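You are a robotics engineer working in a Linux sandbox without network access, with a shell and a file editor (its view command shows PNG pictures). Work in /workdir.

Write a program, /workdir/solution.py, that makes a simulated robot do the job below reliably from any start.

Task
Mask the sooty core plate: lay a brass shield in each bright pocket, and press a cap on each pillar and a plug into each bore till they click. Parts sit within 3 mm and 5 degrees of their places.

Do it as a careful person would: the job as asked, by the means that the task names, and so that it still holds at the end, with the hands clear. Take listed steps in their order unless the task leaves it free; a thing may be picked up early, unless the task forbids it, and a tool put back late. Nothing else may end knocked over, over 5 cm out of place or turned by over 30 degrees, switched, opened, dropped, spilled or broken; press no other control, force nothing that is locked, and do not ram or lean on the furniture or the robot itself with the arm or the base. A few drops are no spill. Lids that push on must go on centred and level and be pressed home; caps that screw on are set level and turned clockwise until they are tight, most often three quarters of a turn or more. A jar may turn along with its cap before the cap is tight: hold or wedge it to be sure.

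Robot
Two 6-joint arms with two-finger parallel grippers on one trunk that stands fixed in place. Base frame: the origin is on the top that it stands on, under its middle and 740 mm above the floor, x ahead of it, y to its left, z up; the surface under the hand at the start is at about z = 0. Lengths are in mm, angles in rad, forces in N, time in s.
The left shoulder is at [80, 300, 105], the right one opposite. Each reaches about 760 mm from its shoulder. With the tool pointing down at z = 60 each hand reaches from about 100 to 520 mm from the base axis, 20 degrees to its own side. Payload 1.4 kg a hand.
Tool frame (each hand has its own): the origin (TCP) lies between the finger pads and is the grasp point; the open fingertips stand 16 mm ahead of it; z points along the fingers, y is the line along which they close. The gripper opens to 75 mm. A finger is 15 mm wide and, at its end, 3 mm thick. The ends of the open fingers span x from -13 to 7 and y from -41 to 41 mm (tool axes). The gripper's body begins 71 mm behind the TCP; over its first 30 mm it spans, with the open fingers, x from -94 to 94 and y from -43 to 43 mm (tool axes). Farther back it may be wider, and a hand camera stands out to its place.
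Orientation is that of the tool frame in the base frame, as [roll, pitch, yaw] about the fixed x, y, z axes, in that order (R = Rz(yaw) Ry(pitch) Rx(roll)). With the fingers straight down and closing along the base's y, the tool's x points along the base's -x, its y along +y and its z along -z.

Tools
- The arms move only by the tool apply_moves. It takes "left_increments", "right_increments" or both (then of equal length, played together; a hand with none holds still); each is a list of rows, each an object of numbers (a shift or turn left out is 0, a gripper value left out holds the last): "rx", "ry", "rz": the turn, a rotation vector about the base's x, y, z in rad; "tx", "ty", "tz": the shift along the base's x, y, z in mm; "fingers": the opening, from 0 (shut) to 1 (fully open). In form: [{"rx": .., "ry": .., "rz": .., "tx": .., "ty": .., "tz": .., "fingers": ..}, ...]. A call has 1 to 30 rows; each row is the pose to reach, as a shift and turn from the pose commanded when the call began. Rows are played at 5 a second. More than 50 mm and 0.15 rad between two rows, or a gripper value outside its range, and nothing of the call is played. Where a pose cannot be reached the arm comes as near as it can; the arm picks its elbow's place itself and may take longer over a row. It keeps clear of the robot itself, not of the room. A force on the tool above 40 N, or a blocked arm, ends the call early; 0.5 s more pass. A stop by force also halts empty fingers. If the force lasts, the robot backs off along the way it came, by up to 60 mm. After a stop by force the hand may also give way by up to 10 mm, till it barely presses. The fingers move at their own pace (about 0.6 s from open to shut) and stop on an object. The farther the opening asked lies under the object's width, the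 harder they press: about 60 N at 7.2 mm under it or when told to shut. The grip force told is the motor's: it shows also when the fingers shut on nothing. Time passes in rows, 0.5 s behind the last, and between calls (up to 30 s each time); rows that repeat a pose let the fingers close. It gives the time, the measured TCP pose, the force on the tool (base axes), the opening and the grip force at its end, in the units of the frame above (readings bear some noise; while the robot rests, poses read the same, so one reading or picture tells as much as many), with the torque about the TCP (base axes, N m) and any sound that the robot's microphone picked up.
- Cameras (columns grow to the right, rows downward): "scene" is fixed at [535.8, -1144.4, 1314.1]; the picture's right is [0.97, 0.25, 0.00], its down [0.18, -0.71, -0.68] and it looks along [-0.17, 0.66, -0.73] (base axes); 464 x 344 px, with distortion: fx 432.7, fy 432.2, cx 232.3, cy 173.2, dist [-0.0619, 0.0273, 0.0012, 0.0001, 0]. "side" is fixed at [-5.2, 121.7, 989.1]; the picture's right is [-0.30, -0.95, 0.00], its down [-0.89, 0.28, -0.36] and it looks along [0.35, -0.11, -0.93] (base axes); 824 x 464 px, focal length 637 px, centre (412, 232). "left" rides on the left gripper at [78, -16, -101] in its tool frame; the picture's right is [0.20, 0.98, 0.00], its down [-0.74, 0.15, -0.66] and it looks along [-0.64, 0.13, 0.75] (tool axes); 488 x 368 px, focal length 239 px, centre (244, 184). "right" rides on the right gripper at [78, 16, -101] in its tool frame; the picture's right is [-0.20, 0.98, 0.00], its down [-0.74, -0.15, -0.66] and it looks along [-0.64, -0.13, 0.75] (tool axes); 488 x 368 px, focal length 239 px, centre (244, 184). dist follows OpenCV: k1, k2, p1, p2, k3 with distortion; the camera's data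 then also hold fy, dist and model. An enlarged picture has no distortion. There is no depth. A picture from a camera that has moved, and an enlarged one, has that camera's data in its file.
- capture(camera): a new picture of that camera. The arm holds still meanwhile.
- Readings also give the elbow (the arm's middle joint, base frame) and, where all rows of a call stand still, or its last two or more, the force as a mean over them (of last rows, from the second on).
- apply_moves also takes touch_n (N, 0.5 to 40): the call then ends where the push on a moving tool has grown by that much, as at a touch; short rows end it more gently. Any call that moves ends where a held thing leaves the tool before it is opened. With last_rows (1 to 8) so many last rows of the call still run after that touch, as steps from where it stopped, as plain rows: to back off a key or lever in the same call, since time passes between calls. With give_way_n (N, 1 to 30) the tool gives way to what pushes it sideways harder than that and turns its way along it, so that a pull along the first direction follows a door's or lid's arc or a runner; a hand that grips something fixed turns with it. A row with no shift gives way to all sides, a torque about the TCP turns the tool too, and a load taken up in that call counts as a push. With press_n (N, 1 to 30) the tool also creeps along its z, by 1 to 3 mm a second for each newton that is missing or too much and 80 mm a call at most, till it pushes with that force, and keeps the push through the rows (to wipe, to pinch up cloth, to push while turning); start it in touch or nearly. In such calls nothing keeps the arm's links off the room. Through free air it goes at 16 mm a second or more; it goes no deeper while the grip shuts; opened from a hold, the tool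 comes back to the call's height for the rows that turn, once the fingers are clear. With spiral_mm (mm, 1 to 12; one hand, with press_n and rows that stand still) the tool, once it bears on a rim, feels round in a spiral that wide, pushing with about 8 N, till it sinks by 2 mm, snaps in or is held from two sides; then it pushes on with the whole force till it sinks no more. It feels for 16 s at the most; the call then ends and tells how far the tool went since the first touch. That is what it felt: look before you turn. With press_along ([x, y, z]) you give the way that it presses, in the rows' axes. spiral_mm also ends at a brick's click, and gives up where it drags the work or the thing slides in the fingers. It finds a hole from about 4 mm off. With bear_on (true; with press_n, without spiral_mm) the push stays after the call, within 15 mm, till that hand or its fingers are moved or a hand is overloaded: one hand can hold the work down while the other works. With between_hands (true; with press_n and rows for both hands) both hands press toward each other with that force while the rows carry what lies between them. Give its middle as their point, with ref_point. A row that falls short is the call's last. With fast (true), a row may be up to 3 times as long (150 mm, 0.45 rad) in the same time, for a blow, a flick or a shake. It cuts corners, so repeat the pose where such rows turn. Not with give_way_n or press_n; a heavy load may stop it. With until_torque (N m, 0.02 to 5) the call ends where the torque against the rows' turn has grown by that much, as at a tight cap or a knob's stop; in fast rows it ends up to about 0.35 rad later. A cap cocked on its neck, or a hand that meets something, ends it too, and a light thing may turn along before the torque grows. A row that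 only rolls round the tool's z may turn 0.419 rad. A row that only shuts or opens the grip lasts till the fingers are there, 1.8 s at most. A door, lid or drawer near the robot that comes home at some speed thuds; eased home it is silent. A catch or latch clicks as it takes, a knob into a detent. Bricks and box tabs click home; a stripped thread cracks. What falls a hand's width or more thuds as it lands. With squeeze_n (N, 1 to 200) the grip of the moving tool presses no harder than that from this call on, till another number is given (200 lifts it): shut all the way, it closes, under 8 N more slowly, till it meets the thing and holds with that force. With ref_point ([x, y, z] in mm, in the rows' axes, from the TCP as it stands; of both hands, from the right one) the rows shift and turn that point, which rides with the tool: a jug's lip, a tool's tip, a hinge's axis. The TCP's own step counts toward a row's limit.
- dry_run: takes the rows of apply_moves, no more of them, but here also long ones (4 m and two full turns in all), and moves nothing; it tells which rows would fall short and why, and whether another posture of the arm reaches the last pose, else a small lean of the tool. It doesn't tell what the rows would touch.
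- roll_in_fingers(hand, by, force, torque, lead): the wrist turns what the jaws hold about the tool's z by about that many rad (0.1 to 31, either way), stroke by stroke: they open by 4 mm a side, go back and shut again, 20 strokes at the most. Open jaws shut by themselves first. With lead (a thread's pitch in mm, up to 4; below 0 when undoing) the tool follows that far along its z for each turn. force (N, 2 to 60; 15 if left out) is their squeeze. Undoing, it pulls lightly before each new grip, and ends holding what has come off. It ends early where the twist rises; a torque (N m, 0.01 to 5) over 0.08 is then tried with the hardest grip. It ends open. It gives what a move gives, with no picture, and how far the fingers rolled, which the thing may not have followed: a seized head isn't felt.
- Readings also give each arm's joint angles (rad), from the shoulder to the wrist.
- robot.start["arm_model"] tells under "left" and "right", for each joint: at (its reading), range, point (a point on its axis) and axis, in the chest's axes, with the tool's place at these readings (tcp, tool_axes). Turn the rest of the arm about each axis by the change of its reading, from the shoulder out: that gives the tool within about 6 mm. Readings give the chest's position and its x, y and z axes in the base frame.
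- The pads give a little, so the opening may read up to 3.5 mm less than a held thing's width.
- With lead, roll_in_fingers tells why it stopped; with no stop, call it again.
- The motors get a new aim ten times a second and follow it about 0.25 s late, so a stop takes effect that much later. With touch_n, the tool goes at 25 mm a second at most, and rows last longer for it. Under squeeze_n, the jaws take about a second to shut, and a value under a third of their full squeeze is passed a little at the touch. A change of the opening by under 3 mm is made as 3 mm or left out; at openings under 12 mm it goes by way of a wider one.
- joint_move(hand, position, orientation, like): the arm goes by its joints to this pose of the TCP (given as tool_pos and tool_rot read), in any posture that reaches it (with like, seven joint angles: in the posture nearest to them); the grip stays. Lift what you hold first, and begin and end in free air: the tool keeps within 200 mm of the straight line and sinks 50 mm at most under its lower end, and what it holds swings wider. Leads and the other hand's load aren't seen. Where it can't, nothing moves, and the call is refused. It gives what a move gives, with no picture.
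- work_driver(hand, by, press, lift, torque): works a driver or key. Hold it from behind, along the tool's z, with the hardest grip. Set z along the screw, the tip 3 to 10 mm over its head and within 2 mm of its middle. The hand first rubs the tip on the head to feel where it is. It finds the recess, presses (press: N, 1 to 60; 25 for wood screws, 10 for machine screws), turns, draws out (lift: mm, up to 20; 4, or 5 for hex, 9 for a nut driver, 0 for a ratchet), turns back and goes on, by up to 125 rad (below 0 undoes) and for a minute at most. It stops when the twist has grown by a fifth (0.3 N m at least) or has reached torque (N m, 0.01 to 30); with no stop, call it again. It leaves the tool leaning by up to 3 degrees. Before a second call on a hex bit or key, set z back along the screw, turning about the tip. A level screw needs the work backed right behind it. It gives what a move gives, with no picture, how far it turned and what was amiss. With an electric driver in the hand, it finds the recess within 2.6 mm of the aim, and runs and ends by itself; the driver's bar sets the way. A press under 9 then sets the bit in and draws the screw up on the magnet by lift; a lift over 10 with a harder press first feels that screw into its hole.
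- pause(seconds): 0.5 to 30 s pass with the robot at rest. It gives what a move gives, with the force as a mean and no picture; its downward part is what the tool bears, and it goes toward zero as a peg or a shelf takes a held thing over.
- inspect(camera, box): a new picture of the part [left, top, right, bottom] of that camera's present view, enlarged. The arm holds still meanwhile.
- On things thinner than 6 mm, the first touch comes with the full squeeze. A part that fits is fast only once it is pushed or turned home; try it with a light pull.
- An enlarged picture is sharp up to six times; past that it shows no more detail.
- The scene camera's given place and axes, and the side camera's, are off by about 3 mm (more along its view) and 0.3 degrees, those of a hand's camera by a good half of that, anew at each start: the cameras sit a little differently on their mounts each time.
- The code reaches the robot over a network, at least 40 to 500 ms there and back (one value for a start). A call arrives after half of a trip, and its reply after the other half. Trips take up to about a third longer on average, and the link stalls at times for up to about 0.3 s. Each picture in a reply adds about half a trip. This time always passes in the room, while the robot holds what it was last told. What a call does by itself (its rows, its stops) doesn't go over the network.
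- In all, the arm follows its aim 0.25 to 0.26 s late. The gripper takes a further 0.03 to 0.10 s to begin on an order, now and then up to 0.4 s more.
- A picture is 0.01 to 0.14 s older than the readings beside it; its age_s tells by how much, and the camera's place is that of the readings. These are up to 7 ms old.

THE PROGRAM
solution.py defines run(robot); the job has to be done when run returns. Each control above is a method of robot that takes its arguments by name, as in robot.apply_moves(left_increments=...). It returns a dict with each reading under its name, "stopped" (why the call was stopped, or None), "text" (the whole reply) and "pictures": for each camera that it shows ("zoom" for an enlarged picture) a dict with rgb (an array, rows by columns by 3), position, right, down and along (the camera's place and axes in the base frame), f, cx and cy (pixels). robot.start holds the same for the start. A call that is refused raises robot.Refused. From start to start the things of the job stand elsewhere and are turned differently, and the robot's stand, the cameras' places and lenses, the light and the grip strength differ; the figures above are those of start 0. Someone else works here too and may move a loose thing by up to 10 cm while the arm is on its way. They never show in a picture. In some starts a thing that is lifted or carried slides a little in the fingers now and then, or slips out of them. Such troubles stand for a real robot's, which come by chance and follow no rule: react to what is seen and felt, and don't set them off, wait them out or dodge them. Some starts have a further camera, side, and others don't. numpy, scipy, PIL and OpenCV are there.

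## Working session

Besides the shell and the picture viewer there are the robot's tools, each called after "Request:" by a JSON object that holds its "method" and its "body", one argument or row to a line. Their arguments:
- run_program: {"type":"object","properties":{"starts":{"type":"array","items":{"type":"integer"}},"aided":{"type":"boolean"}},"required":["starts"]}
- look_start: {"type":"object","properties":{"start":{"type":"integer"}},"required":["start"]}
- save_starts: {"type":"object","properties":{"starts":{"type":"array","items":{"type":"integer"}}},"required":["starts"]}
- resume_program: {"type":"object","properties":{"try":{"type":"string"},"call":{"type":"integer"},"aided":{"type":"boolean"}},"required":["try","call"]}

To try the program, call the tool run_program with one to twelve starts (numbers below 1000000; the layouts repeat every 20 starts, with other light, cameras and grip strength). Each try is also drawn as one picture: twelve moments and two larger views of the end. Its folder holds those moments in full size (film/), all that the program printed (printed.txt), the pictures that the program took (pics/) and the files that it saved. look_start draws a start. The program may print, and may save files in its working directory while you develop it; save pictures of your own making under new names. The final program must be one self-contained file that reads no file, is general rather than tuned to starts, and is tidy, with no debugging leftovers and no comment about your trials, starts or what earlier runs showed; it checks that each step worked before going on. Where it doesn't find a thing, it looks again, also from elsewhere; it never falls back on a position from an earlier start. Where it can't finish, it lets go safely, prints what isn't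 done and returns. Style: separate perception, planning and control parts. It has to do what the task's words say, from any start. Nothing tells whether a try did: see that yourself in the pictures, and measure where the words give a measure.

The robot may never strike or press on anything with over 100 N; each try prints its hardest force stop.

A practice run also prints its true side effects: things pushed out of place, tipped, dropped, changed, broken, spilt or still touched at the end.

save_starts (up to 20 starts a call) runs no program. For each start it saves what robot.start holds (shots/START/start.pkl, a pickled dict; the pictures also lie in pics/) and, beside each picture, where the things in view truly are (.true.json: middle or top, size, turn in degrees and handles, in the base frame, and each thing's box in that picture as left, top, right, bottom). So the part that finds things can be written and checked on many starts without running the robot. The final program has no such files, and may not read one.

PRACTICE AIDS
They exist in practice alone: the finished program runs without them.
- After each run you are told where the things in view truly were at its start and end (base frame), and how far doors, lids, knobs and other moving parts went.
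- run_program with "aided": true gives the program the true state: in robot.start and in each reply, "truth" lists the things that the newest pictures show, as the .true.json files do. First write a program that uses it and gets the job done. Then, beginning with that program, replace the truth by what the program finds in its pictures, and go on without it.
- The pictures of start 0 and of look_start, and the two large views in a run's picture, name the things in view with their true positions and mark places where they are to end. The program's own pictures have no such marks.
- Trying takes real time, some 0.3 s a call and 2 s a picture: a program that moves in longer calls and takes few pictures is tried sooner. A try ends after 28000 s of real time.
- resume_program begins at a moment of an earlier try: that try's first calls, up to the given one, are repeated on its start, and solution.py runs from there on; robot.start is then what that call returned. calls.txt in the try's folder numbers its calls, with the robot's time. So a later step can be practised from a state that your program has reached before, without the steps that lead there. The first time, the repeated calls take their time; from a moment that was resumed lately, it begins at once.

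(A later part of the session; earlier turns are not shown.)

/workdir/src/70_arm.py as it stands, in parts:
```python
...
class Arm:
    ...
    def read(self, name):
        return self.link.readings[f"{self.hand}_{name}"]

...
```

```bash
cd /workdir && cat src/47_scene.py src/50_calibration.py src/60_space.py src/62_grasps.py
```

```text
# ----------------------------------------------------------------------------
# Perception: what is known of the board and the parts on it
# ----------------------------------------------------------------------------


def rough_board(view):
    """The pose of the board in the frame in which the view is placed, up to a half turn."""
    cell, corner = 6.0, np.array([-300.0, -800.0])
    spots = np.stack(np.meshgrid(np.arange(230), np.arange(267), indexing="ij"), -1) * cell + corner
    spots = np.dstack([spots, np.full(spots.shape[:2], BOARD_TOP)])
    pixels = view.project(spots)
    seen = view.picture.contains(pixels) & ((spots - view.eye) @ view.camera[:3, 2] > 30.0)
    columns, rows = np.rint(pixels * seen[..., None]).astype(int).transpose(2, 0, 1)
    evidence = (np.where(view.masks["board"], 1.0, -1.0) * ~view.covered)[rows, columns] * seen
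    grid = np.stack(np.meshgrid(*2 * [np.arange(-64, 65) * cell], indexing="ij"), -1)
    best = (-np.inf, None)
    for yaw in np.radians(np.arange(-90, 90, 3)):
        local = abs(grid @ rot(2, yaw)[:2, :2])
        stencil = np.select([np.all(local < half, -1) for half in (PLATE_HALF, BOARD_HALF, BOARD_HALF + 40.0)],
                            [-1.5, 1.0, -0.7])
        scores = cv2.matchTemplate(evidence.astype(np.float32), stencil.astype(np.float32), cv2.TM_CCORR)
        _, score, _, (column, row) = cv2.minMaxLoc(scores)
        if score > best[0]:
            best = (score, pose(rot(2, yaw), np.append(corner + cell * np.array([row + 64, column + 64]), 0.0)))
    return best[1]


def rough_camera(view):
    """The camera's pose in the work frame, up to a half turn, from the board's colour alone."""
    start = inverse(rough_board(view)) @ view.camera
    spots = np.stack(np.meshgrid(*(np.arange(1, size, 3) for size in view.picture.size.astype(int))), -1).reshape(-1, 2)
    spots = spots[~view.covered[spots[:, 1], spots[:, 0]]]
    evidence = np.where(view.masks["board"][spots[:, 1], spots[:, 0]], 1.0, -1.0)

    def placed(step):
        swung = pose(turn(0.06 * step[3:]), np.zeros(3)) @ start
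        height = start[2, 3] + 8.0 * step[2]
        return pose(swung[:3, :3], swung[:3, 3] * height / swung[2, 3] + np.append(20.0 * step[:2], 0.0))

    def within(camera, rays, half, height):
        hits = camera[:2, 3] + rays[:, :2] * ((height - camera[2, 3]) / np.minimum(rays[:, 2:], -1e-3))
        return np.clip(0.5 + (half - abs(hits)).min(1) / 10.0, 0.0, 1.0)

    def misfit(step):
        camera = placed(step)
        rays = view.picture.rays(camera, spots)
        plate = np.maximum(*(within(camera, rays, PLATE_HALF, height) for height in (BOARD_TOP, PLATE_TOP)))
        return 15.0 * step @ step - evidence @ (within(camera, rays, BOARD_HALF, BOARD_TOP) * (1.0 - plate))

    return placed(minimize(misfit, np.zeros(6), method="BFGS", options={"eps": 0.02, "maxiter": 40}).x)


def first_camera_fit(pictures, told_tool, gap):
    """Find the fixture in a hand's pictures with nothing known.  Gives the fit and how sure its half turn is."""
    told = pictures[0].told_pose
    rough = rough_camera(View(pictures[0], told, hand_solids(told_tool, gap)))
    fits = [fit_camera(pictures, pose(rot(2, half_turn), np.zeros(3)) @ rough, doubt_of(15.0, 0.05),
                       lambda camera: hand_solids(camera @ inverse(told) @ told_tool, gap), reach=12)
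            for half_turn in (0.0, np.pi)]
    fits.sort(key=lambda fit: -fit.matched)
    return fits[0], fits[0].matched - fits[1].matched


def seat_near(part):
    """The seat on or over which a part stands, or None."""
    for seat in part.kind.seats:
        offset = part.place[:3, 3] - seat
        aside = 6.0 if part.kind.clicks else 14.0
        if np.linalg.norm(offset[:2]) < aside and -6.0 < offset[2] < part.kind.entry + 4.0 and part.tilt < 0.4:
            return seat
    return None


def grounded(part, view):
    """The part slid along the line of sight, where a little sliding makes it touch the ground."""
    corners = carry(part.place, part.kind.corners)
    gap = min(corner[2] - ground_height(corner) for corner in corners[::2])
    sight = part.middle - view.eye
    if abs(gap) > 5.0 or seat_near(part) is not None:
        return part
    return replace(part, place=shifted(part.place, -gap * sight / min(sight[2], -0.5 * np.linalg.norm(sight))))


def colour_patches(view, colour, known):
    """Middles of the patches of a part's size and colour that no known solid explains."""
    scale = view.scale_at(known[0].corners[0]) if known else 1.0
    fresh = view.masks[colour] & ~view.shadow(known, 1.5 + 2.0 * min(scale, 2.0))
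    fresh = cv2.morphologyEx(fresh.astype(np.uint8), cv2.MORPH_CLOSE, np.ones((3, 3)))
    _, _, stats, middles = cv2.connectedComponentsWithStats(fresh)
    patches = []
    for area, pixel in zip(stats[1:, 4], middles[1:]):
        spot = view.point_at(pixel, BOARD_TOP + 13.0)
        size = area / view.scale_at(spot) ** 2
        if area > 25 and 90.0 < size < 4500.0 and np.all(abs(spot[:2]) < BOARD_HALF + (220.0, 130.0)):
            patches.append((size, pixel))
    return [pixel for _, pixel in sorted(patches, key=lambda patch: -patch[0])]


class Scene:
    """The parts whose places are known."""

    def __init__(self):
        self.parts = []

    def of_kind(self, kind):
        return [part for part in self.parts if part.kind is kind]

    def others(self, part):
        return [other for other in self.parts if other is not part]

    def solids(self, apart_from=None):
        return [solid for part in self.others(apart_from) for solid in part.solids]

    def filled(self):
        seats = [seat_near(part) for part in self.parts]
        return [tuple(seat[:2]) for seat in seats if seat is not None]

    def missing(self):
        return [kind for kind in KINDS if len(self.of_kind(kind)) < len(kind.seats)]

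    def forget(self, part):
        self.parts = self.others(part)

    def note(self, part):
        """Keep a part, in the place of any that it shows to be gone."""
        self.parts = [other for other in self.parts if np.linalg.norm(other.middle - part.middle) > 15.0]
        alike = self.of_kind(part.kind)
        if len(alike) >= len(part.kind.seats):
            self.forget(max(alike, key=lambda other: seat_near(other) is None))
        self.parts.append(part)

    def screens_before(self, part, eye):
        """The solids that may stand between the eye and a part."""
        distance = np.linalg.norm(part.middle - eye)
        near = [other for other in self.others(part) if np.linalg.norm(other.middle - eye) < distance + 10.0
                and 15.0 < np.linalg.norm(other.middle - part.middle) < 130.0]
        fixed = [solid for solid in PILLAR_SOLIDS
                 if np.linalg.norm(solid.corners.mean(0)[:2] - part.middle[:2]) > 8.0] + [PLATE]
        return [solid for other in near for solid in other.solids] + fixed

    def drop_vanished(self, view):
        """Forget the parts that should show in this view and do not."""
        for part in list(self.parts):
            if not view.picture.contains(view.project(part.middle), 10.0):
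                continue
            points = carry(part.place, 0.6 * (part.kind.solids[-1].corners - part.kind.grip) + part.kind.grip)
            for screen in self.screens_before(part, view.eye):
                points = points[~screen.hides(view.eye, points, 1.0)] if len(points) else points
            pixels = view.project(points)
            columns, rows = np.rint(pixels[view.picture.contains(pixels, 1.0)]).astype(int).T
            shown = ~view.covered[rows, columns]
            if shown.sum() > 0.6 * len(part.kind.solids[-1].corners):
                colours = [part.kind.colour] + ["glare"] * (part.kind.colour == "brass")
                if sum(view.masks[colour][rows, columns] for colour in colours)[shown].mean() < 0.3:
                    self.forget(part)
# ----------------------------------------------------------------------------
# Perception: where a hand truly is, learnt from what its camera sees
# ----------------------------------------------------------------------------


def gravity_torques(hand, q):
    """The torque (N m) that the arm's own weight puts on each joint, roughly."""
    tool, points, axes = chain(hand, q)
    weights = np.array([0.0, 1.2, 1.0, 0.45, 0.4, 0.7]) * 9.81e-3
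    middles = np.vstack([(points[:4] + points[1:5]) / 2, points[4] + 20 * tool[:3, 2],
                         points[4] + 75 * tool[:3, 2] + 4 * tool[:3, 0]])
    levers = np.cumsum((weights[:, None] * middles)[::-1], 0)[::-1]
    levers -= np.cumsum(weights[::-1])[::-1, None] * points
    return np.sum(axes * np.cross(levers, -UP), 1)


@dataclass
class Sighting:
    q: np.ndarray
    play: np.ndarray
    camera: np.ndarray
    weight: np.ndarray


class Calibration:
    """Maps one arm's joint readings to its true pose in the work frame.

    The unknowns are the base's pose, the joints' zero errors, their sag, their play under
    motion and under weight, and the camera's seat on the hand.
    """

    BASE, ZERO, SAG, PLAY, DROP, SEAT = (slice(6 * i, 6 * i + 6) for i in range(6))
    EXPECTED = np.concatenate([
        np.zeros(12), np.array([0, 0.45, 0.05, 5, 4.5, 0]) * 1e-3,
        np.array([-2.3, -0.3, -0.3, -0.6, -1, -0.8]) * 1e-3,
        np.array([0, 0, 0, 1.4, 1, 0]) * 1e-3, np.zeros(6)])
    SPREAD = np.concatenate([
        (30, 30, 5, 0.013, 0.013, 0.08), (0.01, 0.012, 0.012, 0.03, 0.035, 0.055),
        np.array([1e-3, 0.3, 0.3, 2, 2, 1e-3]) * 1e-3, np.full(6, 5e-4),
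        np.array([1e-3, 1e-3, 1e-3, 1.2, 0.5, 1e-3]) * 1e-3, (1.2, 1.2, 1.2, 0.0025, 0.0025, 0.0025)])
    JITTER = np.array([1.2, 0.6, 0.4, 1.0, 1.0, 0.8]) * 1e-3

    def __init__(self, hand, seat, base):
        self.hand, self.told_seat, self.told_base = hand, seat, base
        self.values, self.covariance = self.EXPECTED.copy(), np.diag(self.SPREAD**2)
        self.sightings = []

    @property
    def base(self):
        """The pose of the robot's base frame in the work frame."""
        return nudged(self.told_base, self.values[self.BASE])

    @property
    def seat(self):
        return nudged(self.told_seat, self.values[self.SEAT])

    def slack_terms(self, q, play):
        load = gravity_torques(self.hand, q)
        return np.hstack([np.diag(term) for term in (np.ones(6), load, play, np.tanh(load / 0.05))])

    def true_joints(self, q, play):
        return q + self.slack_terms(q, play) @ self.values[6:30]

    def tool(self, q, play):
        return self.base @ forward(self.hand, self.true_joints(q, play))

    def readings_for(self, tool, play):
        """The joint readings at which the tool truly stands at the given pose."""
        true = joints_for(self.hand, inverse(self.base) @ tool)
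        q = true - self.values[self.ZERO]
        for _ in range(2):
            q = q + true - self.true_joints(q, play)
        return q

    def usual_offset(self):
        return self.values[self.ZERO] + self.values[self.SAG] * (0, 7.5, 5.2, 0.2, 0, 0)

    def rough_tools(self, q):
        """As tool, less exactly, for a stack of readings."""
        return self.base @ forward(self.hand, q + self.usual_offset())

    def rough_readings(self, tools):
        """As readings_for, less exactly, for a stack of poses."""
        return joints_for(self.hand, inverse(self.base) @ tools) - self.usual_offset()

    def linearised(self, q, play):
        """The camera's pose, its rates by the unknowns and the covariance of its jitter."""
        base = self.base
        tool, points, axes = chain(self.hand, self.true_joints(q, play))
        camera = base @ tool @ self.seat
        eye, points, axes = camera[:3, 3], carry(base, points), axes @ base[:3, :3].T
        joints = np.concatenate([np.cross(axes, eye - points), axes], 1).T
        by_base = np.eye(6)
        by_base[:3, 3:] = np.cross(np.eye(3), eye - base[:3, 3]).T
        by_seat = np.kron(np.eye(2), (base @ tool)[:3, :3])
        rates = np.hstack([by_base, joints @ self.slack_terms(q, play), by_seat])
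        return camera, rates, (joints * self.JITTER**2) @ joints.T

    def expected_camera(self, q, play):
        camera, rates, jitter = self.linearised(q, play)
        return camera, rates @ self.covariance @ rates.T + jitter

    def learn(self, q, play, fit):
        noise = np.linalg.inv(fit.information + np.diag([1e-4] * 3 + [1.0] * 3))
        noise += self.linearised(q, play)[2] + np.diag([0.1] * 3 + [4e-4] * 3) ** 2
        self.sightings.append(Sighting(q, play, fit.camera, np.linalg.inv(noise)))
        for _ in range(3 if len(self.sightings) < 6 else 1):
            information = np.diag(self.SPREAD**-2.0)
            pull = information @ (self.EXPECTED - self.values)
            for sighting in self.sightings[:12] + self.sightings[12:][-48:]:
                camera, rates, _ = self.linearised(sighting.q, sighting.play)
                miss = difference(sighting.camera, camera)
                misfit = miss @ sighting.weight @ miss if len(self.sightings) > 6 else 0.0
                weighted = rates.T @ sighting.weight / max(1.0, misfit / 15.0)
                information += weighted @ rates
                pull += weighted @ miss
            self.covariance = np.linalg.inv(information)
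            self.values = self.values + self.covariance @ pull
# ----------------------------------------------------------------------------
# Planning: free space and paths through it
# ----------------------------------------------------------------------------

TALL = 900.0
RESTING_JOINTS = np.array([-0.6, 0.0, 1.55, 1.2, np.pi / 2, 0.0])


def finger_points():
    cuts, points = np.array(FINGER_CUTS[::-1], float), []
    for z in (16, 10, 3, -5, -15, -25, -35, -43, -50, -63):
        back, front, thick = (np.interp(z, cuts[:, 0], cuts[:, i]) for i in (1, 2, 3))
        across = np.linspace(back, front, 2 + int((front - back) / 14))
        points += [(x, y, z) for x in across for y in (0.0, thick)]
    return np.array(points)


FINGER_POINTS = finger_points()
# Spheres (x, y, z, radius) round the rest of the hand: palm, wrist and the camera's rod.
BODY_SPHERES = np.array(
    [(x, y, -76.0, 13.0) for x in (-83.0, -55.0, -28.0, -1.0) for y in (-34.0, -11.0, 11.0, 34.0)]
    + [(-44.0, 0.0, z, radius) for z, radius in ((-105.0, 45.0), (-140.0, 36.0), (-170.0, 45.0))]
    + [(x, 0.0, -118.0, 16.0) for x in (15.0, 45.0)])


def hand_spheres(hand, gap, load=None):
    """Spheres round the hand and what it holds, each with the room that it should keep."""
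    fingers = [(FINGER_POINTS + (0.0, gap / 2, 0.0)) * (1.0, sense, 1.0) for sense in (1, -1)]
    spheres = np.vstack([np.pad(np.vstack(fingers), ((0, 0), (0, 1))), BODY_SPHERES,
                         (85.0, -17.0 * SIDE[hand], -109.0, 17.0)])
    spheres[:, 3] += 1.5 + 0.03 * np.linalg.norm(spheres[:, :3] - (0.0, 0.0, 12.0), axis=1)
    if load is not None:
        spheres = np.vstack([spheres, np.pad(carry(load.place, load.kind.corners[::5]), ((0, 0), (0, 1)))])
    return spheres


class Space:
    """The room round one hand: every obstacle is taken as its outline from above, drawn up to its top."""

    CORNER, CELL, CELLS = np.array([-480.0, -700.0]), 1.25, (768, 1120)

    def __init__(self, hand, base, parts):
        side = SIDE[hand]
        robot = [circle(55.0, TALL), circle(65.0, 200.0, shoulder(hand)),
                 rectangle(np.array([300.0, 200.0]), TALL, (60.0, -530.0 * side))]
        surroundings = [rectangle(np.array([100.0, 700.0]), TALL, (420.0, 0.0))] + [
            rectangle(np.array([250.0, 150.0]), top, (50.0, sense * (BOARD_HALF[1] + gap + 150.0)))
            for sense in (1, -1) for gap, top in ((55.0, 70.0), (90.0, 150.0))]
        fixture = [rectangle(BOARD_HALF, BOARD_TOP), rectangle(PLATE_HALF, PLATE_TOP)]
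        fixture += [circle(outer, RING_TOP, (x, y)) for x, y, _, outer in RINGS]
        fixture += [circle(radius, PILLAR_TOP, (x, y)) for x, y, radius in PILLARS]
        outlines = [carry(base, outline) for outline in robot] + surroundings + fixture
        outlines += [solid.corners for part in parts for solid in part.solids]
        self.layers, free = [], np.ones(self.CELLS, np.uint8)
        outlines.sort(key=lambda outline: -outline[:, 2].max())
        while outlines:
            top = outlines[0][:, 2].max()
            while outlines and outlines[0][:, 2].max() > top - 1.2:
                cells = (outlines.pop(0)[:, 1::-1] - self.CORNER[::-1]) / self.CELL
                cv2.fillConvexPoly(free, cv2.convexHull((8 * cells).astype(np.int32)), 0, shift=3)
            self.layers.append((top, (self.CELL * cv2.distanceTransform(free, cv2.DIST_L2, 5)).ravel() ** 2))

    def cell_of(self, points):
        cells = np.clip((points[..., :2] - self.CORNER) / self.CELL + 0.5, 0, np.array(self.CELLS) - 1).astype(np.int32)
        return cells[..., 0] * self.CELLS[1] + cells[..., 1]

    def distance(self, points):
        cells, height = self.cell_of(points), points[..., 2].astype(np.float32)
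        squared = np.maximum(height, 0.0) ** 2
        for top, aside in self.layers:
            squared = np.minimum(squared, aside[cells] + np.maximum(height - np.float32(top), 0.0) ** 2)
        return np.sqrt(squared)

    def room_beside(self, points):
        """How far it is, on the level, to anything that stands on the board."""
        aside = [aside for top, aside in self.layers if top > BOARD_TOP + 4.0][-1]
        return np.sqrt(aside[self.cell_of(points)])

    def slack(self, tools, spheres):
        """The least room to spare round the spheres, for each tool pose."""
        return (self.distance(carry(tools, spheres[:, :3])) - spheres[:, 3]).min(-1)


def reach_margin(q):
    """As joint_margin, and the arm must not swing in toward the robot's middle."""
    return np.minimum(joint_margin(q), np.nan_to_num(1.35 - q[..., 0]))


def raised(hand, q, lift):
    """Joint angles with the hand higher by about the lift; the wrist gives way at its stop."""
    higher = joints_for(hand, shifted(forward(hand, q), lift * UP))
    if np.isnan(higher).any():
        higher = q - (0.0, lift / 450.0, 0.0, 0.0, 0.0, 0.0)
    return np.clip(higher, np.minimum(JOINT_LOW + 0.04, q), np.maximum(JOINT_HIGH - 0.04, q))


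def plan_path(calibration, space, spheres, start, goal):
    """The corners of the lowest path between two postures that keeps clear of everything."""
    hand, best = calibration.hand, (-np.inf, None)
    for height in (-np.inf, 70.0, 90.0, 110.0, 130.0, 160.0, 200.0, 250.0):
        lifts = [height - calibration.rough_tools(q)[2, 3] for q in (start, goal)]
        over = [raised(hand, q, lift) if lift > 0 else q for q, lift in zip((start, goal), lifts)]
        corners = np.array([start, *over, goal])
        steps = np.vstack([np.linspace(a, b, count) for a, b, count in zip(corners, corners[1:], (8, 50, 8))])
        tools = calibration.rough_tools(steps)
        slack = space.slack(tools, spheres)
        wanted = np.minimum.reduce([np.full(len(steps), 14.0)] + [
            slack[end] - 1.0 + 0.25 * np.linalg.norm(tools[:, :3, 3] - tools[end, :3, 3], axis=1) for end in (0, -1)])
        spare = (slack - wanted).min()
        if spare > best[0]:
            best = (spare, corners[1:])
        if spare >= 0.0:
            break
    return best[1]
# ----------------------------------------------------------------------------
# Planning: grasps and viewpoints
# ----------------------------------------------------------------------------

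# A grasp is a heading round the part's axis and a slant: the lean that the hand
# has when the part is upright.  The part's axis passes through PINCH.
HEADINGS = np.arange(24) * np.pi / 12
SLANTS = wrapped(np.arange(72) * np.pi / 36)
PINCH = np.array([-1.0, 0.0, 10.0])
HOVER = 34.0
SIDE_ROOM = 6.0


def grasp_pose(kind, heading, slant):
    """The tool's pose in the frame of the part."""
    axes = tool_axes(heading, slant)
    return pose(axes, kind.grip - axes @ PINCH)


def levelled(part):
    """The part's place, turned about its own axis so that its y axis is level."""
    axis = part.place[:3, 2]
    if part.kind.oblong and part.tilt < 0.15:
        return part.place
    heading, tilt = (np.arctan2(axis[1], axis[0]), part.tilt) if 0.1 < part.tilt < np.pi - 0.1 else (0.0, np.pi * round(part.tilt / np.pi))
    axes = rot(2, heading) @ rot(1, tilt)
    return pose(axes, carry(part.place, part.kind.grip[None])[0] - axes @ part.kind.grip)


def pose_costs(calibration, space, tools, gap, rise):
    """How risky it is to go straight down to each tool pose from `rise` above it."""
    costs = np.full(tools.shape[:-2], np.inf)
    chosen = (tools[..., 2, 2] < -0.42) & (abs(tools[..., 2, 1]) < 0.3)
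    margin = np.minimum(*(reach_margin(calibration.rough_readings(shifted(tools[chosen], lift * UP)))
                          for lift in (-5.0, rise)))
    chosen[chosen], margin = margin > 0.05, margin[margin > 0.05]
    slack = space.slack(tools[chosen], hand_spheres(calibration.hand, gap)) if chosen.any() else margin
    reach = np.linalg.norm(tools[chosen][:, :2, 3] - carry(calibration.base, shoulder(calibration.hand)[None])[0, :2], axis=1)
    risk = (1.5 * np.exp(-slack / 2.5) + 6.0 * np.maximum(0.16 - margin, 0.0) + 5.0 * abs(tools[chosen][:, 2, 1])
            + (np.maximum(reach - 440.0, 0.0) / 120.0) ** 2 + 0.8 * (1.0 + tools[chosen][:, 2, 2]))
    costs[chosen] = np.where(slack > 0.0, risk, np.inf)
    return costs


def sight_line(hand):
    """A line of sight, in the tool frame, through the part of the picture that the fingers leave free."""
    return unit(np.array([-0.33, 0.08 * SIDE[hand], 0.94]))


def viewpoints(calibration, space, targets, distances):
    """Postures, with their cameras, that look at one of the targets from one of the distances."""
    axes = tool_axes(HEADINGS[:, None], np.radians(np.arange(-30, 50, 10))).reshape(-1, 3, 3)
    ahead = [calibration.seat[:3, 3] + distance * sight_line(calibration.hand) for distance in distances]
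    tools = np.vstack([pose(axes, target - axes @ point) for target in targets for point in ahead])
    q = calibration.rough_readings(tools)
    keep = reach_margin(q) > 0.06
    if keep.any():
        keep[keep] = space.slack(tools[keep], hand_spheres(calibration.hand, 30.0)) > 16.0
    return q[keep], tools[keep] @ calibration.seat


def in_plain_sight(space, eyes, target):
    """Which eyes have nothing between them and a target."""
    steps = np.array([30.0, 40.0, 50.0, 65.0, 80.0, 100.0])
    return (space.distance(target + unit(eyes - target)[:, None] * steps[:, None]) > 9.0).all(1)
```

```bash
cd /workdir && cat src/70_arm.py src/80_work.py devtail.py build.sh x/survey.py dev.py; cat layouts.txt | head -60
```

```text
# ----------------------------------------------------------------------------
# Control: one arm with its gripper and its camera
# ----------------------------------------------------------------------------

FULL_GAP = 75.0


class Link:
    """The robot's controls, with the newest readings."""

    def __init__(self, robot):
        self.robot, self.readings = robot, robot.start

    def call(self, control, **arguments):
        reply = getattr(self.robot, control)(**arguments)
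        if "left_tool_pos" in reply:
            self.readings = reply
        return reply


class Arm:
    """Moves an arm by its joints' readings and allows for their friction."""

    # How far each joint's aim has to lead before it moves, and its play on reversing (rad).
    FRICTION = np.array([4.5, 9.0, 7.0, 9.0, 8.0, 6.0]) * 1e-3
    BACKLASH = 4.6e-3

    def __init__(self, link, hand):
        self.link, self.hand = link, hand
        self.drag, self.play = np.zeros(6), np.zeros(6)
        camera = Picture(link.readings["pictures"][hand]).told_pose
        self.calibration = Calibration(hand, inverse(self.read_pose) @ camera, np.eye(4))
        self.correction = np.eye(4)
        self.load, self.cast = None, np.zeros(2)

    def read(self, name):
        return self.link.readings[f"{self.hand}_{name}"]

    @property
    def read_pose(self):
        return pose(Rotation.from_euler("xyz", self.read("tool_rot")).as_matrix(), self.read("tool_pos"))

    @property
    def q(self):
        q = joints_for(self.hand, self.read_pose)
        return np.delete(self.read("joint angles"), 2) if np.isnan(q).any() else q

    @property
    def gap(self):
        return self.read("finger_gap")

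    @property
    def tool(self):
        """Where the tool truly is, in the work frame."""
        return self.correction @ self.calibration.tool(self.q, self.play)

    def readings_for(self, tool):
        goal = inverse(self.correction) @ tool
        ahead = self.calibration.readings_for(goal, self.play) - self.q
        return self.calibration.readings_for(goal, np.clip(self.play + 2 * ahead / self.BACKLASH, -1.0, 1.0))

    def send(self, start, aims, gap, options):
        """Play joint aims as rows, counted from the aim `start`."""
        poses, reply = forward(self.hand, np.vstack([start, aims])), None
        for first in range(0, len(aims), 30):
            rows = [dict(zip(("tx", "ty", "tz", "rx", "ry", "rz"), map(float, difference(aim, poses[first]))))
                    for aim in poses[first + 1:first + 31]]
            if gap is not None:
                rows = [dict(row, fingers=float(np.clip(gap / FULL_GAP, 0.0, 1.0))) for row in rows]
            reply = self.link.call("apply_moves", **{f"{self.hand}_increments": rows}, **options)
            if reply["stopped"]:
                break
        return reply

    def spaced(self, start, end, pace):
        """Joint angles from start (left out) to end, close enough together for rows."""
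        count = 1
        while True:
            steps = np.linspace(start, end, count + 1)
            poses = forward(self.hand, steps)
            sizes = np.array([difference(b, a) for a, b in zip(poses, poses[1:])]).reshape(-1, 2, 3)
            excess = (np.linalg.norm(sizes, axis=2) / (38.0 * pace, 0.11 * pace)).max()
            if not excess > 1.0:
                return steps[1:]
            count = int(np.ceil(count * excess))

    def follow(self, corners, gap=None, pace=1.0, hold=0, **options):
        """Move through these joint readings."""
        before = last = self.q
        start, drag, aims = before + self.FRICTION * self.drag, self.drag, []
        planned = np.zeros(6)
        for corner in corners:
            moving = abs(corner - last) > 4e-4
            drag = np.where(moving, np.sign(corner - last), drag)
            planned = np.where(moving, corner - last + planned * (planned * (corner - last) > 0), planned)
            if moving.any() or not aims:
                aims += list(self.spaced(last, corner, pace) + self.FRICTION * drag)
            last = corner
        reply = self.send(start, np.array(aims + aims[-1:] * hold), gap, options)
        moved = self.q - before
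        short = abs(planned - (last - before)) < 1e-3
        self.play = np.clip(self.play + 2 * np.where(short, moved, planned) / self.BACKLASH, -1.0, 1.0)
        stuck = short & (abs(moved) < 2e-3) & (not reply["stopped"])
        self.drag = np.where(stuck, np.clip(self.drag + (aims[-1] - start - moved) / self.FRICTION, -1.0, 1.0) , drag)
        return reply

    def glide(self, goal, gap=None, pace=0.4, **options):
        """Move the tool along a straight line."""
        start = self.tool
        step = difference(goal, start)
        count = int(np.linalg.norm(step[:3]) / 15.0 + np.linalg.norm(step[3:]) / 0.1) + 1
        corners = np.array([self.readings_for(nudged(start, step * (i + 1) / count)) for i in range(count)])
        corners = corners[~np.isnan(corners).any(1)]
        corners = np.clip(corners, JOINT_LOW + 0.01, JOINT_HIGH - 0.01) if len(corners) else [self.q]
        return self.follow(corners, gap, pace, **options)

    def home_in(self, goal, point, tolerance, tries=8):
        """Bring a point of the hand (tool frame) to where the goal pose puts it; tolerance is per axis."""
        wanted = carry(goal, point[None])[0]
        for attempt in range(tries + 1):
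            tool = self.tool
            miss = wanted - carry(tool, point[None])[0]
            swing = difference(goal, tool)[3:]
            if np.linalg.norm(miss / tolerance) < 1.0 and (attempt or np.linalg.norm(swing) < 0.02):
                return True
            if attempt == tries:
                return False
            self.follow([self.q + self.small_step(tool @ pose(np.eye(3), point), miss, swing, tolerance)])

    def small_step(self, at, miss, swing, tolerance):
        """Joint changes that mend a small miss, with as few reversals as will do."""
        _, points, axes = chain(self.hand, self.q)
        base = self.calibration.base
        points, axes = carry(base, points), axes @ base[:3, :3].T
        weights = np.concatenate([1.0 / np.broadcast_to(tolerance, 3), np.full(3, 1 / 0.025)])
        rates = np.concatenate([np.cross(axes, at[:3, 3] - points), axes], 1).T * weights[:, None]
        wanted, best = np.concatenate([miss, swing]) * weights, (np.inf, None)
        for used in np.ndindex(*6 * [2]):
            chosen = rates * used
            step = np.linalg.solve(chosen.T @ chosen + np.eye(6) / 0.04**2, chosen.T @ wanted)
            scatter = np.array(used) * (1.2e-3 + 0.8e-3 * abs(np.sign(step) - self.drag))
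            cost = np.sum((wanted - rates @ step) ** 2) + np.sum((rates * scatter) ** 2) * 0.3 + np.sum((step / 0.04) ** 2)
            if cost < best[0] and any(used):
                best = (cost, step)
        return best[1]

    def set_fingers(self, gap, **options):
        return self.send(self.q, np.array([self.q] * 2), gap, options)

    def capture(self):
        return Picture(self.link.call("capture", camera=self.hand)["pictures"][self.hand], self.cast)

    def enlarge(self, wide, pixel, half):
        """An enlarged picture round a pixel; `half` is half its height in the wide picture's pixels."""
        half = np.clip(half, wide.size[1] / 12, wide.size[1] / 2.2) * wide.size / wide.size[1]
        middle = np.clip(pixel + 0.5, half, wide.size - half)
        box = [float(value) for value in (*(middle - half), *(middle + half))]
        return Picture(self.link.call("inspect", camera=self.hand, box=box)["pictures"]["zoom"], self.cast)
# ----------------------------------------------------------------------------
# Control: moving about and looking
# ----------------------------------------------------------------------------


class Trouble(Exception):
    """A step did not work; the job takes a new look and goes on."""


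def trace(*words):
    pass


class Workplace:
    """Both arms with what they know of the board."""

    def __init__(self, robot):
        self.link = Link(robot)
        self.arms = [Arm(self.link, hand) for hand in SIDE]
        self.scene = Scene()
        self.working = None

    def space(self, arm, apart_from=None):
        return Space(arm.hand, arm.calibration.base, self.scene.others(apart_from))

    def travel(self, arm, q, gap=None):
        """Take an arm to a posture, with the other one out of its way."""
        if self.working not in (None, arm):
            self.rest(self.working)
        self.working, arm.correction = arm, np.eye(4)
        spheres = hand_spheres(arm.hand, max(arm.gap, gap or 0.0), arm.load)
        path = plan_path(arm.calibration, self.space(arm), spheres, arm.q, q)
        reply = arm.follow(path, gap, 1.0 if arm.load is None else 0.7, hold=1)
        if reply["stopped"]:
            raise Trouble(f"the {arm.hand} arm was stopped on its way: {reply['stopped']}")

    def rest(self, arm):
        self.working = None
        self.travel(arm, RESTING_JOINTS)
        self.working = None

    def in_hand(self, arm, camera):
        """The solids that ride with a hand whose camera is there."""
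        tool = camera @ inverse(arm.calibration.seat)
        held = [] if arm.load is None else replace(arm.load, place=tool @ arm.load.place).solids
        return hand_solids(tool, arm.gap), held

    def look(self, arm, focus=None, size=120.0):
        """Take a picture and place its camera by the fixture, with an enlargement round the focus."""
        calibration, q = arm.calibration, arm.q
        guess, doubt = calibration.expected_camera(q, arm.play)
        pictures = [arm.capture()]
        if focus is not None:
            half = size * pictures[0].f / np.linalg.norm(focus - guess[:3, 3])
            pictures.append(arm.enlarge(pictures[0], pictures[0].project(guess, focus), half))
        parts = self.scene.solids()
        for reach in (30,) if len(calibration.sightings) < 3 else (6, 16):
            fit = fit_camera(pictures, guess, 4 * doubt, lambda camera: sum(self.in_hand(arm, camera), parts),
                             self.scene.filled(), reach=reach)
            if fit.share > 0.55 and fit.matched > 50:
                calibration.learn(q, arm.play, fit)
                guess = fit.camera
                break
        trace("look", arm.hand, fit.share, fit.matched, difference(fit.camera @ inverse(calibration.seat), calibration.tool(q, arm.play))[:3])
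        arm.correction = guess @ inverse(calibration.tool(q, arm.play) @ calibration.seat)
        return View(pictures[0], guess, sum(self.in_hand(arm, guess), []))

    def close_up(self, arm, view, point, radius, screens):
        half = (radius + 8.0) * view.scale_at(point)
        return View(arm.enlarge(view.picture, view.project(point), half), view.camera, screens)

    def observe(self, arm, view):
        """Bring the scene up to date with a view."""
        scene = self.scene
        scene.drop_vanished(view)
        for colour in dict.fromkeys(kind.colour for kind in KINDS):
            for pixel in colour_patches(view, colour, scene.solids() + self.in_hand(arm, view.camera)[1])[:4]:
                kinds = [kind for kind in scene.missing() if kind.colour == colour]
                if kinds and view.in_the_open(pixel):
                    part = self.identify(arm, view, kinds, view.point_at(pixel, BOARD_TOP + 13.0))
                    if part is not None:
                        scene.note(part)

    def identify(self, arm, view, kinds, spot):
        """The part of one of these kinds that an enlargement shows at a spot, or None."""
        guess = Part(kinds[0], resting(kinds[0], np.eye(3), spot))
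        screens = view.screens + self.scene.screens_before(guess, view.eye)
        near = self.close_up(arm, view, spot, 1.4 * max(kind.radius for kind in kinds), screens)
        mask = near.masks[kinds[0].colour] & ~near.shadow(self.scene.solids())
        if kinds[0].colour == "brass":
            mask = mask | near.masks["glare"]
        part = recognise(kinds, near, mask, near.project(spot))
        agreement = overlap(part, near, mask)
        trace("identify", part.kind.name, part.middle, np.degrees(part.tilt), part.share, agreement, part.end_known)
        return grounded(part, near) if part.share > 0.35 and agreement > 0.7 else None

    def find_fixture(self, arm):
        """Look down from well above till the board and the plate are found."""
        side, calibration = SIDE[arm.hand], arm.calibration
        if self.working not in (None, arm):
            self.rest(self.working)
        self.working = arm
        for target, heading, lean in (((320, 60), -0.6, 0.35), ((320, 0), -1.2, 0.35), ((400, 100), -0.2, 0.45),
                                      ((230, 0), -0.9, 0.2), ((350, -80), -0.9, 0.55), ((300, 150), -0.4, 0.25)):
            axes = tool_axes(side * heading, lean)
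            origin = np.array([target[0], side * target[1], 0.0]) - axes @ (calibration.seat[:3, 3] + 400.0 * sight_line(arm.hand))
            q = np.clip(joints_for(arm.hand, pose(axes, origin)), JOINT_LOW + 0.05, JOINT_HIGH - 0.05)
            arm.follow([raised(arm.hand, arm.q, 30.0), q], 0.0, hold=1)
            wide = arm.capture()
            wide.cast = arm.cast = board_hue(wide)
            pictures = [wide, arm.enlarge(wide, wide.size * (0.5, 0.3), wide.size[1] / 3.5)]
            fit, sureness = first_camera_fit(pictures, arm.read_pose, arm.gap)
            trace("fixture", arm.hand, fit.share, fit.matched, sureness)
            if fit.share > 0.6 and sureness > 40:
                offset = fit.camera @ inverse(wide.told_pose)
                axes = rot(2, np.arctan2(offset[1, 0], offset[0, 0]))
                calibration.told_base = pose(axes, (fit.camera[:3, 3] - axes @ wide.told_pose[:3, 3]) * (1.0, 1.0, 0.0))
                calibration.learn(arm.q, arm.play, fit)
                self.observe(arm, View(wide, fit.camera, self.in_hand(arm, fit.camera)[0]))
                return
        raise Trouble(f"the {arm.hand} camera did not find the plate")

    def calibrate(self, arm):
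        """Look at the plate from postures as unlike as can be."""
        calibration = arm.calibration
        own_side = np.sign(carry(calibration.base, shoulder(arm.hand)[None])[0, 1])
        for turn_number in range(6):
            if len(calibration.sightings) >= 4:
                break
            target = np.array([0.0, 60.0 * own_side, PLATE_TOP])
            q, cameras = viewpoints(calibration, self.space(arm), [target], (340.0, 300.0) if turn_number < 2 else (260.0, 300.0))
            tried = np.array([sighting.q for sighting in calibration.sightings] + [arm.q])
            novelty = np.linalg.norm((q[:, None] - tried) * (1.0, 1.0, 1.0, 1.0, 1.5, 0.6), axis=2).min(1)
            steep = unit(cameras[:, :3, 3] - target)[:, 2] > 0.68
            self.travel(arm, q[np.argmax(np.minimum(novelty, 0.8) + steep - 0.1 * abs(q - arm.q).max(1))], 0.0)
            self.observe(arm, self.look(arm, target))


# ---- development only ----
import pickle, time, traceback
np.set_printoptions(precision=2, suppress=True, linewidth=220)
LOG = []; TR = open('trace.txt', 'w'); ROB = None
class Rec:
    def __init__(s, r):
        s.r = r; s.start = r.start; s.n = 0; s.pic = 0; s.t = r.start.get('time_s', 0); s.truth = {}; s.keep(('start', {}, r.start))
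    def keep(s, e):
        n, k, r = e; r = dict(r)
        if r.get('pictures'): r['pictures'] = {c: {a: b for a, b in p.items() if a != 'rgb'} for c, p in r['pictures'].items()}
        r.pop('arm_model', None); LOG.append((n, k, r))
    def __getattr__(s, name):
        def f(**k):
            r = getattr(s.r, name)(**k); s.n += 1; s.keep((name, k, r)); s.t = r.get('time_s', s.t)
            if r.get('pictures'): s.pic += 1
            extra = [l for l in r['text'].split('\n') if not l.startswith(('left_', 'right_', 'chest', 'time_s', 'truth')) and 'joints allow' not in l]
            if name not in ('capture', 'inspect') and (r['stopped'] or any(extra)): trace('  reply', r['stopped'], ' / '.join(extra)[:400])
            return r
        return f
def trace(*w):
    o = ' '.join(f'{x:.2f}' if isinstance(x, (float, np.floating)) else str(x) for x in w)
    TR.write(f'[{ROB.n} p{ROB.pic} t{ROB.t:.0f}] {o}\n'); TR.flush()
_run = globals().get('run')
def run(robot):
    global ROB
    ROB = Rec(robot)
    try: globals().get('experiment', _run)(ROB)
    except Exception: trace(traceback.format_exc()); print(traceback.format_exc()[-600:])
    finally: pickle.dump(LOG, open('log.pkl', 'wb')); print('cpu', round(time.process_time()))
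#!/bin/bash
# usage: build.sh [experiment file]
cd /workdir; (for f in src/[0-9]*.py; do cat $f; echo; echo; done; cat devtail.py; [ -n "$1" ] && cat $1) > solution.py; python -m py_compile solution.py
def report(w):
    T=ROB.start.get('truth') or []
    if not T: return
    c=np.array([t for t in T if 'plate' in t['name']][0]['centre'])*[1,1,0]
    for p in w.scene.parts:
        t=min(T,key=lambda t:np.linalg.norm(np.array(t['centre'])-c-p.middle))
        trace(p.kind.name,'|',t['name'],p.middle+c-t['centre'],np.degrees(p.tilt),t.get('tilt'),p.end_known)
    print(len(w.scene.parts),[k.name for k in w.scene.missing()])
def experiment(robot):
    w=Workplace(robot)
    for arm in w.arms:
        w.find_fixture(arm); w.calibrate(arm)
    report(w)
import glob,pickle,time,sys
for _f in sorted(glob.glob('/workdir/src/[0-9]*.py')): exec(compile(open(_f).read(),_f,'exec'))
from mont import mont
np.set_printoptions(precision=3,suppress=True,linewidth=200)
def load(run): return pickle.load(open(glob.glob(f'/workdir/runs/{run}*')[0]+'/log.pkl','rb'))
def toolpose(r,h): return pose(Rotation.from_euler('xyz',r[h+'_tool_rot']).as_matrix(),r[h+'_tool_pos'])
def draw(pic,camera,edges,s=1,match=True,im=None):
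    if im is None: im=cv2.resize(pic.rgb[...,::-1].astype(np.uint8),None,fx=s,fy=s,interpolation=cv2.INTER_CUBIC)
    e,n,m,c=match_edges(pic,camera,edges,3)
    for uv,mm,cc in zip(pic.project(camera,e.points),m,c):
        col=(0,255,0) if abs(mm)<1 and cc>.3 else (0,0,255)
        cv2.circle(im,tuple((((uv+.5)*s-.5)*16).round().astype(int).tolist()),10,col,-1,cv2.LINE_AA,4)
    return im
== 0 {'scene': ((344, 464), 432.7, [535.8, -1144.4, 1314.1], True), 'right': ((368, 488), 238.9, [322.8, -282.2, 222.7], False), 'left': ((368, 488), 238.9, [321.3, 280.1, 218.1], False), 'side': ((464, 824), 637.4, [-5.2, 121.7, 989.1], False)} [397.2, 294.4, 116.2] [399.4, -295.7, 120.9]
    blue kit board [372.0, -20.0, 11.0] [660.0, 260.0, 22.0] -90.0 0 [0.0, 22.0]
    blue t-shirt [343.0, -521.0, 46.0] None None None None
    large bore plug [281.0, -165.0, 27.0] [27.0, 27.0, 29.0] -93.0 0 [12.0, 41.0]
    large bore plug [286.0, 137.0, 27.0] [27.0, 27.0, 29.0] -38.0 0 [12.0, 41.0]
    oblong shield [420.0, -321.0, 25.0] [32.0, 50.0, 25.0] 122.0 0 [12.0, 37.0]
    pillar cap [397.0, 282.0, 24.0] [24.0, 24.0, 33.0] 2.0 90 [12.0, 36.0]
    pillar cap [433.0, 209.0, 24.0] [24.0, 24.0, 33.0] -169.0 90 [12.0, 36.0]
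    pillar cap [496.0, 55.0, 24.0] [24.0, 24.0, 33.0] -74.0 90 [12.0, 36.0]
    round shield [277.0, 240.0, 25.0] [40.0, 40.0, 25.0] -65.0 0 [12.0, 37.0]
    small bore plug [332.0, -162.0, 22.0] [20.0, 20.0, 29.0] 89.0 90 [12.0, 32.0]
    small bore plug [361.0, -303.0, 22.0] [20.0, 20.0, 29.0] 136.0 90 [12.0, 32.0]
    sooty core plate [372.0, -20.0, 39.0] [210.0, 140.0, 54.0] -90.0 0 [12.0, 66.0]
    wide pillar cap [352.0, 123.0, 29.0] [30.0, 30.0, 33.0] -102.0 0 [12.0, 45.0]
== 1 {'scene': ((344, 464), 432.7, [625.3, -1153.5, 1223.5], True), 'right': ((368, 488), 238.9, [321.1, -279.6, 226.7], False), 'left': ((368, 488), 238.9, [321.9, 278.4, 220.2], False), 'side': ((464, 824), 471.8, [359.7, 30.6, 1029.3], False)} [398.8, 293.9, 118.8] [395.4, -295.2, 123.9]
    blue kit board [372.0, -20.0, 11.0] [660.0, 260.0, 22.0] -90.0 0 [0.0, 22.0]
    blue t-shirt [343.0, -521.0, 46.0] None None None None
    large bore plug [361.0, 288.0, 27.0] [27.0, 27.0, 29.0] -18.0 0 [12.0, 41.0]
    large bore plug [469.0, -260.0, 27.0] [27.0, 27.0, 29.0] -151.0 0 [12.0, 41.0]
    oblong shield [256.0, -218.0, 25.0] [32.0, 50.0, 25.0] -175.0 0 [12.0, 37.0]
    pillar cap [278.0, 175.0, 24.0] [24.0, 24.0, 33.0] 99.0 90 [12.0, 36.0]
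    pillar cap [427.0, 223.0, 24.0] [24.0, 24.0, 33.0] -63.0 90 [12.0, 36.0]
    pillar cap [520.0, -106.0, 17.0] [24.0, 24.0, 33.0] -2.0 114 [-1.0, 35.0]
    round shield [365.0, 201.0, 25.0] [40.0, 40.0, 25.0] -112.0 0 [12.0, 37.0]
    small bore plug [268.0, -93.0, 22.0] [20.0, 20.0, 29.0] -79.0 90 [12.0, 32.0]
    small bore plug [484.0, 44.0, 22.0] [20.0, 20.0, 29.0] 167.0 90 [12.0, 32.0]
    sooty core plate [372.0, -20.0, 39.0] [210.0, 140.0, 54.0] -90.0 0 [12.0, 66.0]
    wide pillar cap [495.0, -30.0, 29.0] [30.0, 30.0, 33.0] -112.0 0 [12.0, 45.0]
== 2 {'scene': ((344, 464), 432.7, [546.2, 836.5, 969.8], True), 'right': ((368, 488), 238.9, [321.8, -279.5, 225.5], False), 'left': ((368, 488), 238.9, [320.2, 280.5, 212.2], False), 'side': ((464, 824), 509.8, [244.0, -67.4, 1016.4], False)} [396.6, 294.6, 110.0] [399.5, -294.4, 125.1]
    blue kit board [372.0, -20.0, 11.0] [660.0, 260.0, 22.0] -90.0 0 [0.0, 22.0]
    blue t-shirt [343.0, -521.0, 46.0] None None None None
    large bore plug [284.0, -162.0, 27.0] [27.0, 27.0, 29.0] -133.0 0 [12.0, 41.0]
    large bore plug [312.0, 250.0, 27.0] [27.0, 27.0, 29.0] -90.0 0 [12.0, 41.0]
    oblong shield [300.0, -244.0, 25.0] [32.0, 50.0, 25.0] 91.0 0 [12.0, 37.0]
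    pillar cap [277.0, 208.0, 24.0] [24.0, 24.0, 33.0] -154.0 90 [12.0, 36.0]
    pillar cap [463.0, 266.0, 24.0] [24.0, 24.0, 33.0] 40.0 90 [12.0, 36.0]
    pillar cap [487.0, -121.0, 24.0] [24.0, 24.0, 33.0] 178.0 90 [12.0, 36.0]
    round shield [368.0, 266.0, 25.0] [40.0, 40.0, 25.0] 68.0 0 [12.0, 37.0]
    small bore plug [356.0, -196.0, 22.0] [20.0, 20.0, 29.0] -150.0 90 [12.0, 32.0]
    small bore plug [377.0, -280.0, 22.0] [20.0, 20.0, 29.0] 168.0 90 [12.0, 32.0]
    sooty core plate [372.0, -20.0, 39.0] [210.0, 140.0, 54.0] -90.0 0 [12.0, 66.0]
    wide pillar cap [492.0, 140.0, 29.0] [30.0, 30.0, 33.0] -16.0 0 [12.0, 45.0]
== 3 {'scene': ((344, 464), 432.7, [245.8, -697.6, 1124.5], True), 'right': ((368, 488), 238.9, [322.4, -280.3, 222.7], False), 'left': ((368, 488), 238.9, [317.6, 278.8, 219.3], False), 'side': ((464, 824), 566.1, [472.3, -66.7, 975.9], False)} [393.2, 295.0, 115.9] [397.9, -294.4, 120.5]
    blue kit board [372.0, -20.0, 11.0] [660.0, 260.0, 22.0] -90.0 0 [0.0, 22.0]
    blue t-shirt [343.0, -521.0, 46.0] None None None None
    large bore plug [285.0, -235.0, 27.0] [27.0, 27.0, 29.0] 2.0 0 [12.0, 41.0]
    large bore plug [308.0, 193.0, 27.0] [27.0, 27.0, 29.0] 98.0 0 [12.0, 41.0]
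    oblong shield [380.0, -263.0, 25.0] [32.0, 50.0, 25.0] 73.0 0 [12.0, 37.0]
    pillar cap [361.0, 261.0, 24.0] [24.0, 24.0, 33.0] -36.0 90 [12.0, 36.0]
    pillar cap [424.0, -160.0, 24.0] [24.0, 24.0, 33.0] -33.0 90 [12.0, 36.0]
    pillar cap [465.0, 231.0, 24.0] [24.0, 24.0, 33.0] -136.0 90 [12.0, 36.0]
    round shield [380.0, 208.0, 25.0] [40.0, 40.0, 25.0] -90.0 0 [12.0, 37.0]
    small bore plug [309.0, -314.0, 22.0] [20.0, 20.0, 29.0] 169.0 90 [12.0, 32.0]
    small bore plug [481.0, 41.0, 22.0] [20.0, 20.0, 29.0] 86.0 90 [12.0, 32.0]
    sooty core plate [372.0, -20.0, 39.0] [210.0, 140.0, 54.0] -90.0 0 [12.0, 66.0]
    wide pillar cap [532.0, -12.0, 15.0] [30.0, 30.0, 33.0] 92.0 90 [-3.0, 32.0]
== 4 {'scene': ((344, 464), 432.7, [-483.9, -1117.7, 1056.6], True), 'right': ((368, 488), 238.9, [323.3, -279.7, 222.3], False), 'left': ((368, 488), 238.9, [322.4, 280.5, 216.9], False), 'side': ((464, 824), 491.8, [285.4, 42.3, 1009.5], False)} [398.6, 295.1, 115.4] [398.9, -294.8, 120.7]
    blue kit board [272.0, -20.0, 11.0] [660.0, 260.0, 22.0] -90.0 0 [0.0, 22.0]
    blue t-shirt [243.0, -521.0, 46.0] None None None None
    large bore plug [264.0, 257.0, 27.0] [27.0, 27.0, 29.0] 33.0 0 [12.0, 41.0]
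```

View /workdir/start0/pics/000_side.png

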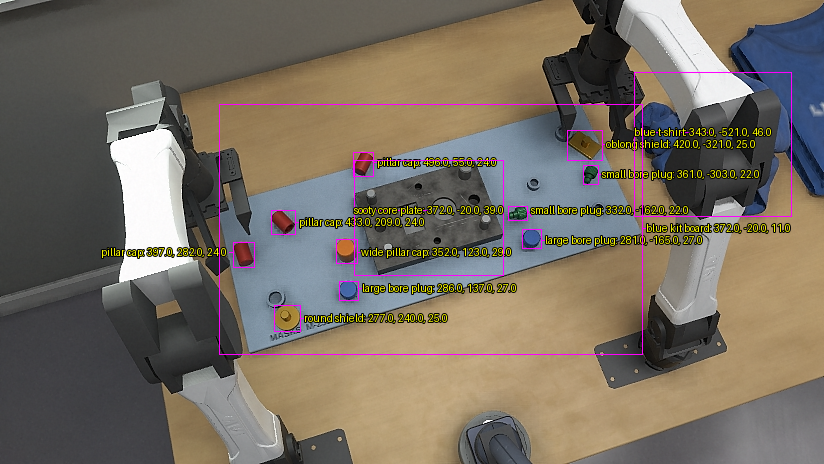

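```bash
cd /workdir && python - <<'E'
import re
txt=open('layouts.txt').read().split('== ')[1:]
for t in txt:
    L=t.split('\n'); n=L[0].split()[0]
    items=[]
    for l in L[1:]:
        m=re.match(r'\s+(.*?) \[(.*?)\] (\[.*?\]|None) (\S+) (\S+)',l)
        if not m: continue
        nm=m.group(1); c=[float(x) for x in m.group(2).split(',')]
        if 'plate' in nm: pc=c
        items.append((nm,c,m.group(5)))
    ab={'large bore plug':'LP','oblong shield':'OS','pillar cap':'C','round shield':'RS','small bore plug':'SP','wide pillar cap':'WC'}
    print(n,'P',int(pc[0]),int(pc[1]),' '.join(f"{ab[nm]}({c[0]:.0f},{c[1]:.0f}{'' if t=='0' else '/'+t})" for nm,c,t in items if nm in ab))
E
```

```text
0 P 372 -20 LP(281,-165) LP(286,137) OS(420,-321) C(397,282/90) C(433,209/90) C(496,55/90) RS(277,240) SP(332,-162/90) SP(361,-303/90) WC(352,123)
1 P 372 -20 LP(361,288) LP(469,-260) OS(256,-218) C(278,175/90) C(427,223/90) C(520,-106/114) RS(365,201) SP(268,-93/90) SP(484,44/90) WC(495,-30)
2 P 372 -20 LP(284,-162) LP(312,250) OS(300,-244) C(277,208/90) C(463,266/90) C(487,-121/90) RS(368,266) SP(356,-196/90) SP(377,-280/90) WC(492,140)
3 P 372 -20 LP(285,-235) LP(308,193) OS(380,-263) C(361,261/90) C(424,-160/90) C(465,231/90) RS(380,208) SP(309,-314/90) SP(481,41/90) WC(532,-12/90)
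4 P 272 -20 LP(264,257) LP(327,-249) OS(264,-259) C(280,199/90) C(381,242/90) C(383,-120/90) RS(158,25) SP(202,-295) SP(315,-164/90) WC(225,140)
5 P 322 30 LP(280,-249) LP(305,319) OS(339,-258) C(218,210/90) C(393,-113/90) C(410,312/90) RS(330,258) SP(241,-222/90) SP(302,-108/90) WC(428,81)
6 P 322 30 LP(229,289) LP(244,-218) OS(261,-118) C(213,61/90) C(216,210/90) C(384,-138/90) RS(313,284) SP(282,-203/90) SP(463,-74/108) WC(426,193)
7 P 372 80 LP(374,369) LP(485,-166) OS(266,-104) C(274,204/90) C(470,358/90) C(489,-18/90) RS(275,364) SP(325,-159/90) SP(325,-109/90) WC(410,255)
8 P 372 -20 LP(280,241) LP(468,-267) OS(262,-300) C(404,118/90) C(449,270/90) C(490,286/90) RS(378,285) SP(376,-296/90) SP(531,-121/90) WC(544,159/90)
9 P 372 30 LP(274,130) LP(418,-193) OS(355,-232) C(273,66/90) C(345,288/90) C(429,-138/90) RS(409,241) SP(283,-209/90) SP(331,-176/90) WC(490,171)
10 P 372 -20 LP(284,265) LP(402,-266) OS(296,-183) C(269,163/90) C(378,266/90) C(419,-181/90) RS(470,265) SP(357,-286/90) SP(481,-20/90) WC(538,81/90)
11 P 322 -20 LP(369,261) LP(423,-249) OS(232,-183) C(279,279/90) C(351,127/90) C(379,204/90) RS(207,67) SP(297,-285/90) SP(312,111/90) WC(478,16/90)
12 P 322 -70 LP(216,110) LP(409,-313) OS(213,-103) C(290,153/90) C(331,220/90) C(439,-207/90) RS(432,192) SP(239,-249/90) SP(284,-247/90) WC(406,82)
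13 P 372 -70 LP(339,156) LP(409,-323) OS(264,-194) C(361,221/90) C(447,164/90) C(487,-108/90) RS(274,136) SP(303,-261/90) SP(456,-282/90) WC(539,-28/89)
14 P 372 -20 LP(377,266) LP(431,-283) OS(268,-150) C(258,2/90) C(468,266/90) C(482,-110/90) RS(326,193) SP(255,-202/90) SP(404,-181/90) WC(386,150)
15 P 372 -20 LP(435,-252) LP(465,270) OS(271,-228) C(282,170/90) C(405,265/90) C(496,-179/90) RS(336,195) SP(372,-168/90) SP(385,-296/90) WC(478,161)
16 P 372 80 LP(261,203) LP(416,-209) OS(305,-126) C(259,268/90) C(312,265) C(485,160/90) RS(381,366) SP(276,-63/90) SP(359,222/90) WC(491,63)
17 P 322 -20 LP(215,-137) LP(332,253) OS(339,-324) C(224,195/90) C(432,186/90) C(468,-105/115) RS(436,276) SP(225,-277/90) SP(447,48/90) WC(358,158)
18 P 322 -120 LP(221,-316) LP(426,151) OS(295,-407) C(309,99/90) C(344,166/90) C(479,-25/180) RS(209,46) SP(370,-355/90) SP(431,-273/90) WC(484,-214/90)
19 P 372 -20 LP(259,-222) LP(397,287) OS(254,37) C(264,-33/90) C(379,-160/90) C(481,241/90) RS(417,208) SP(354,-236/90) SP(470,-113/90) WC(490,106)
```

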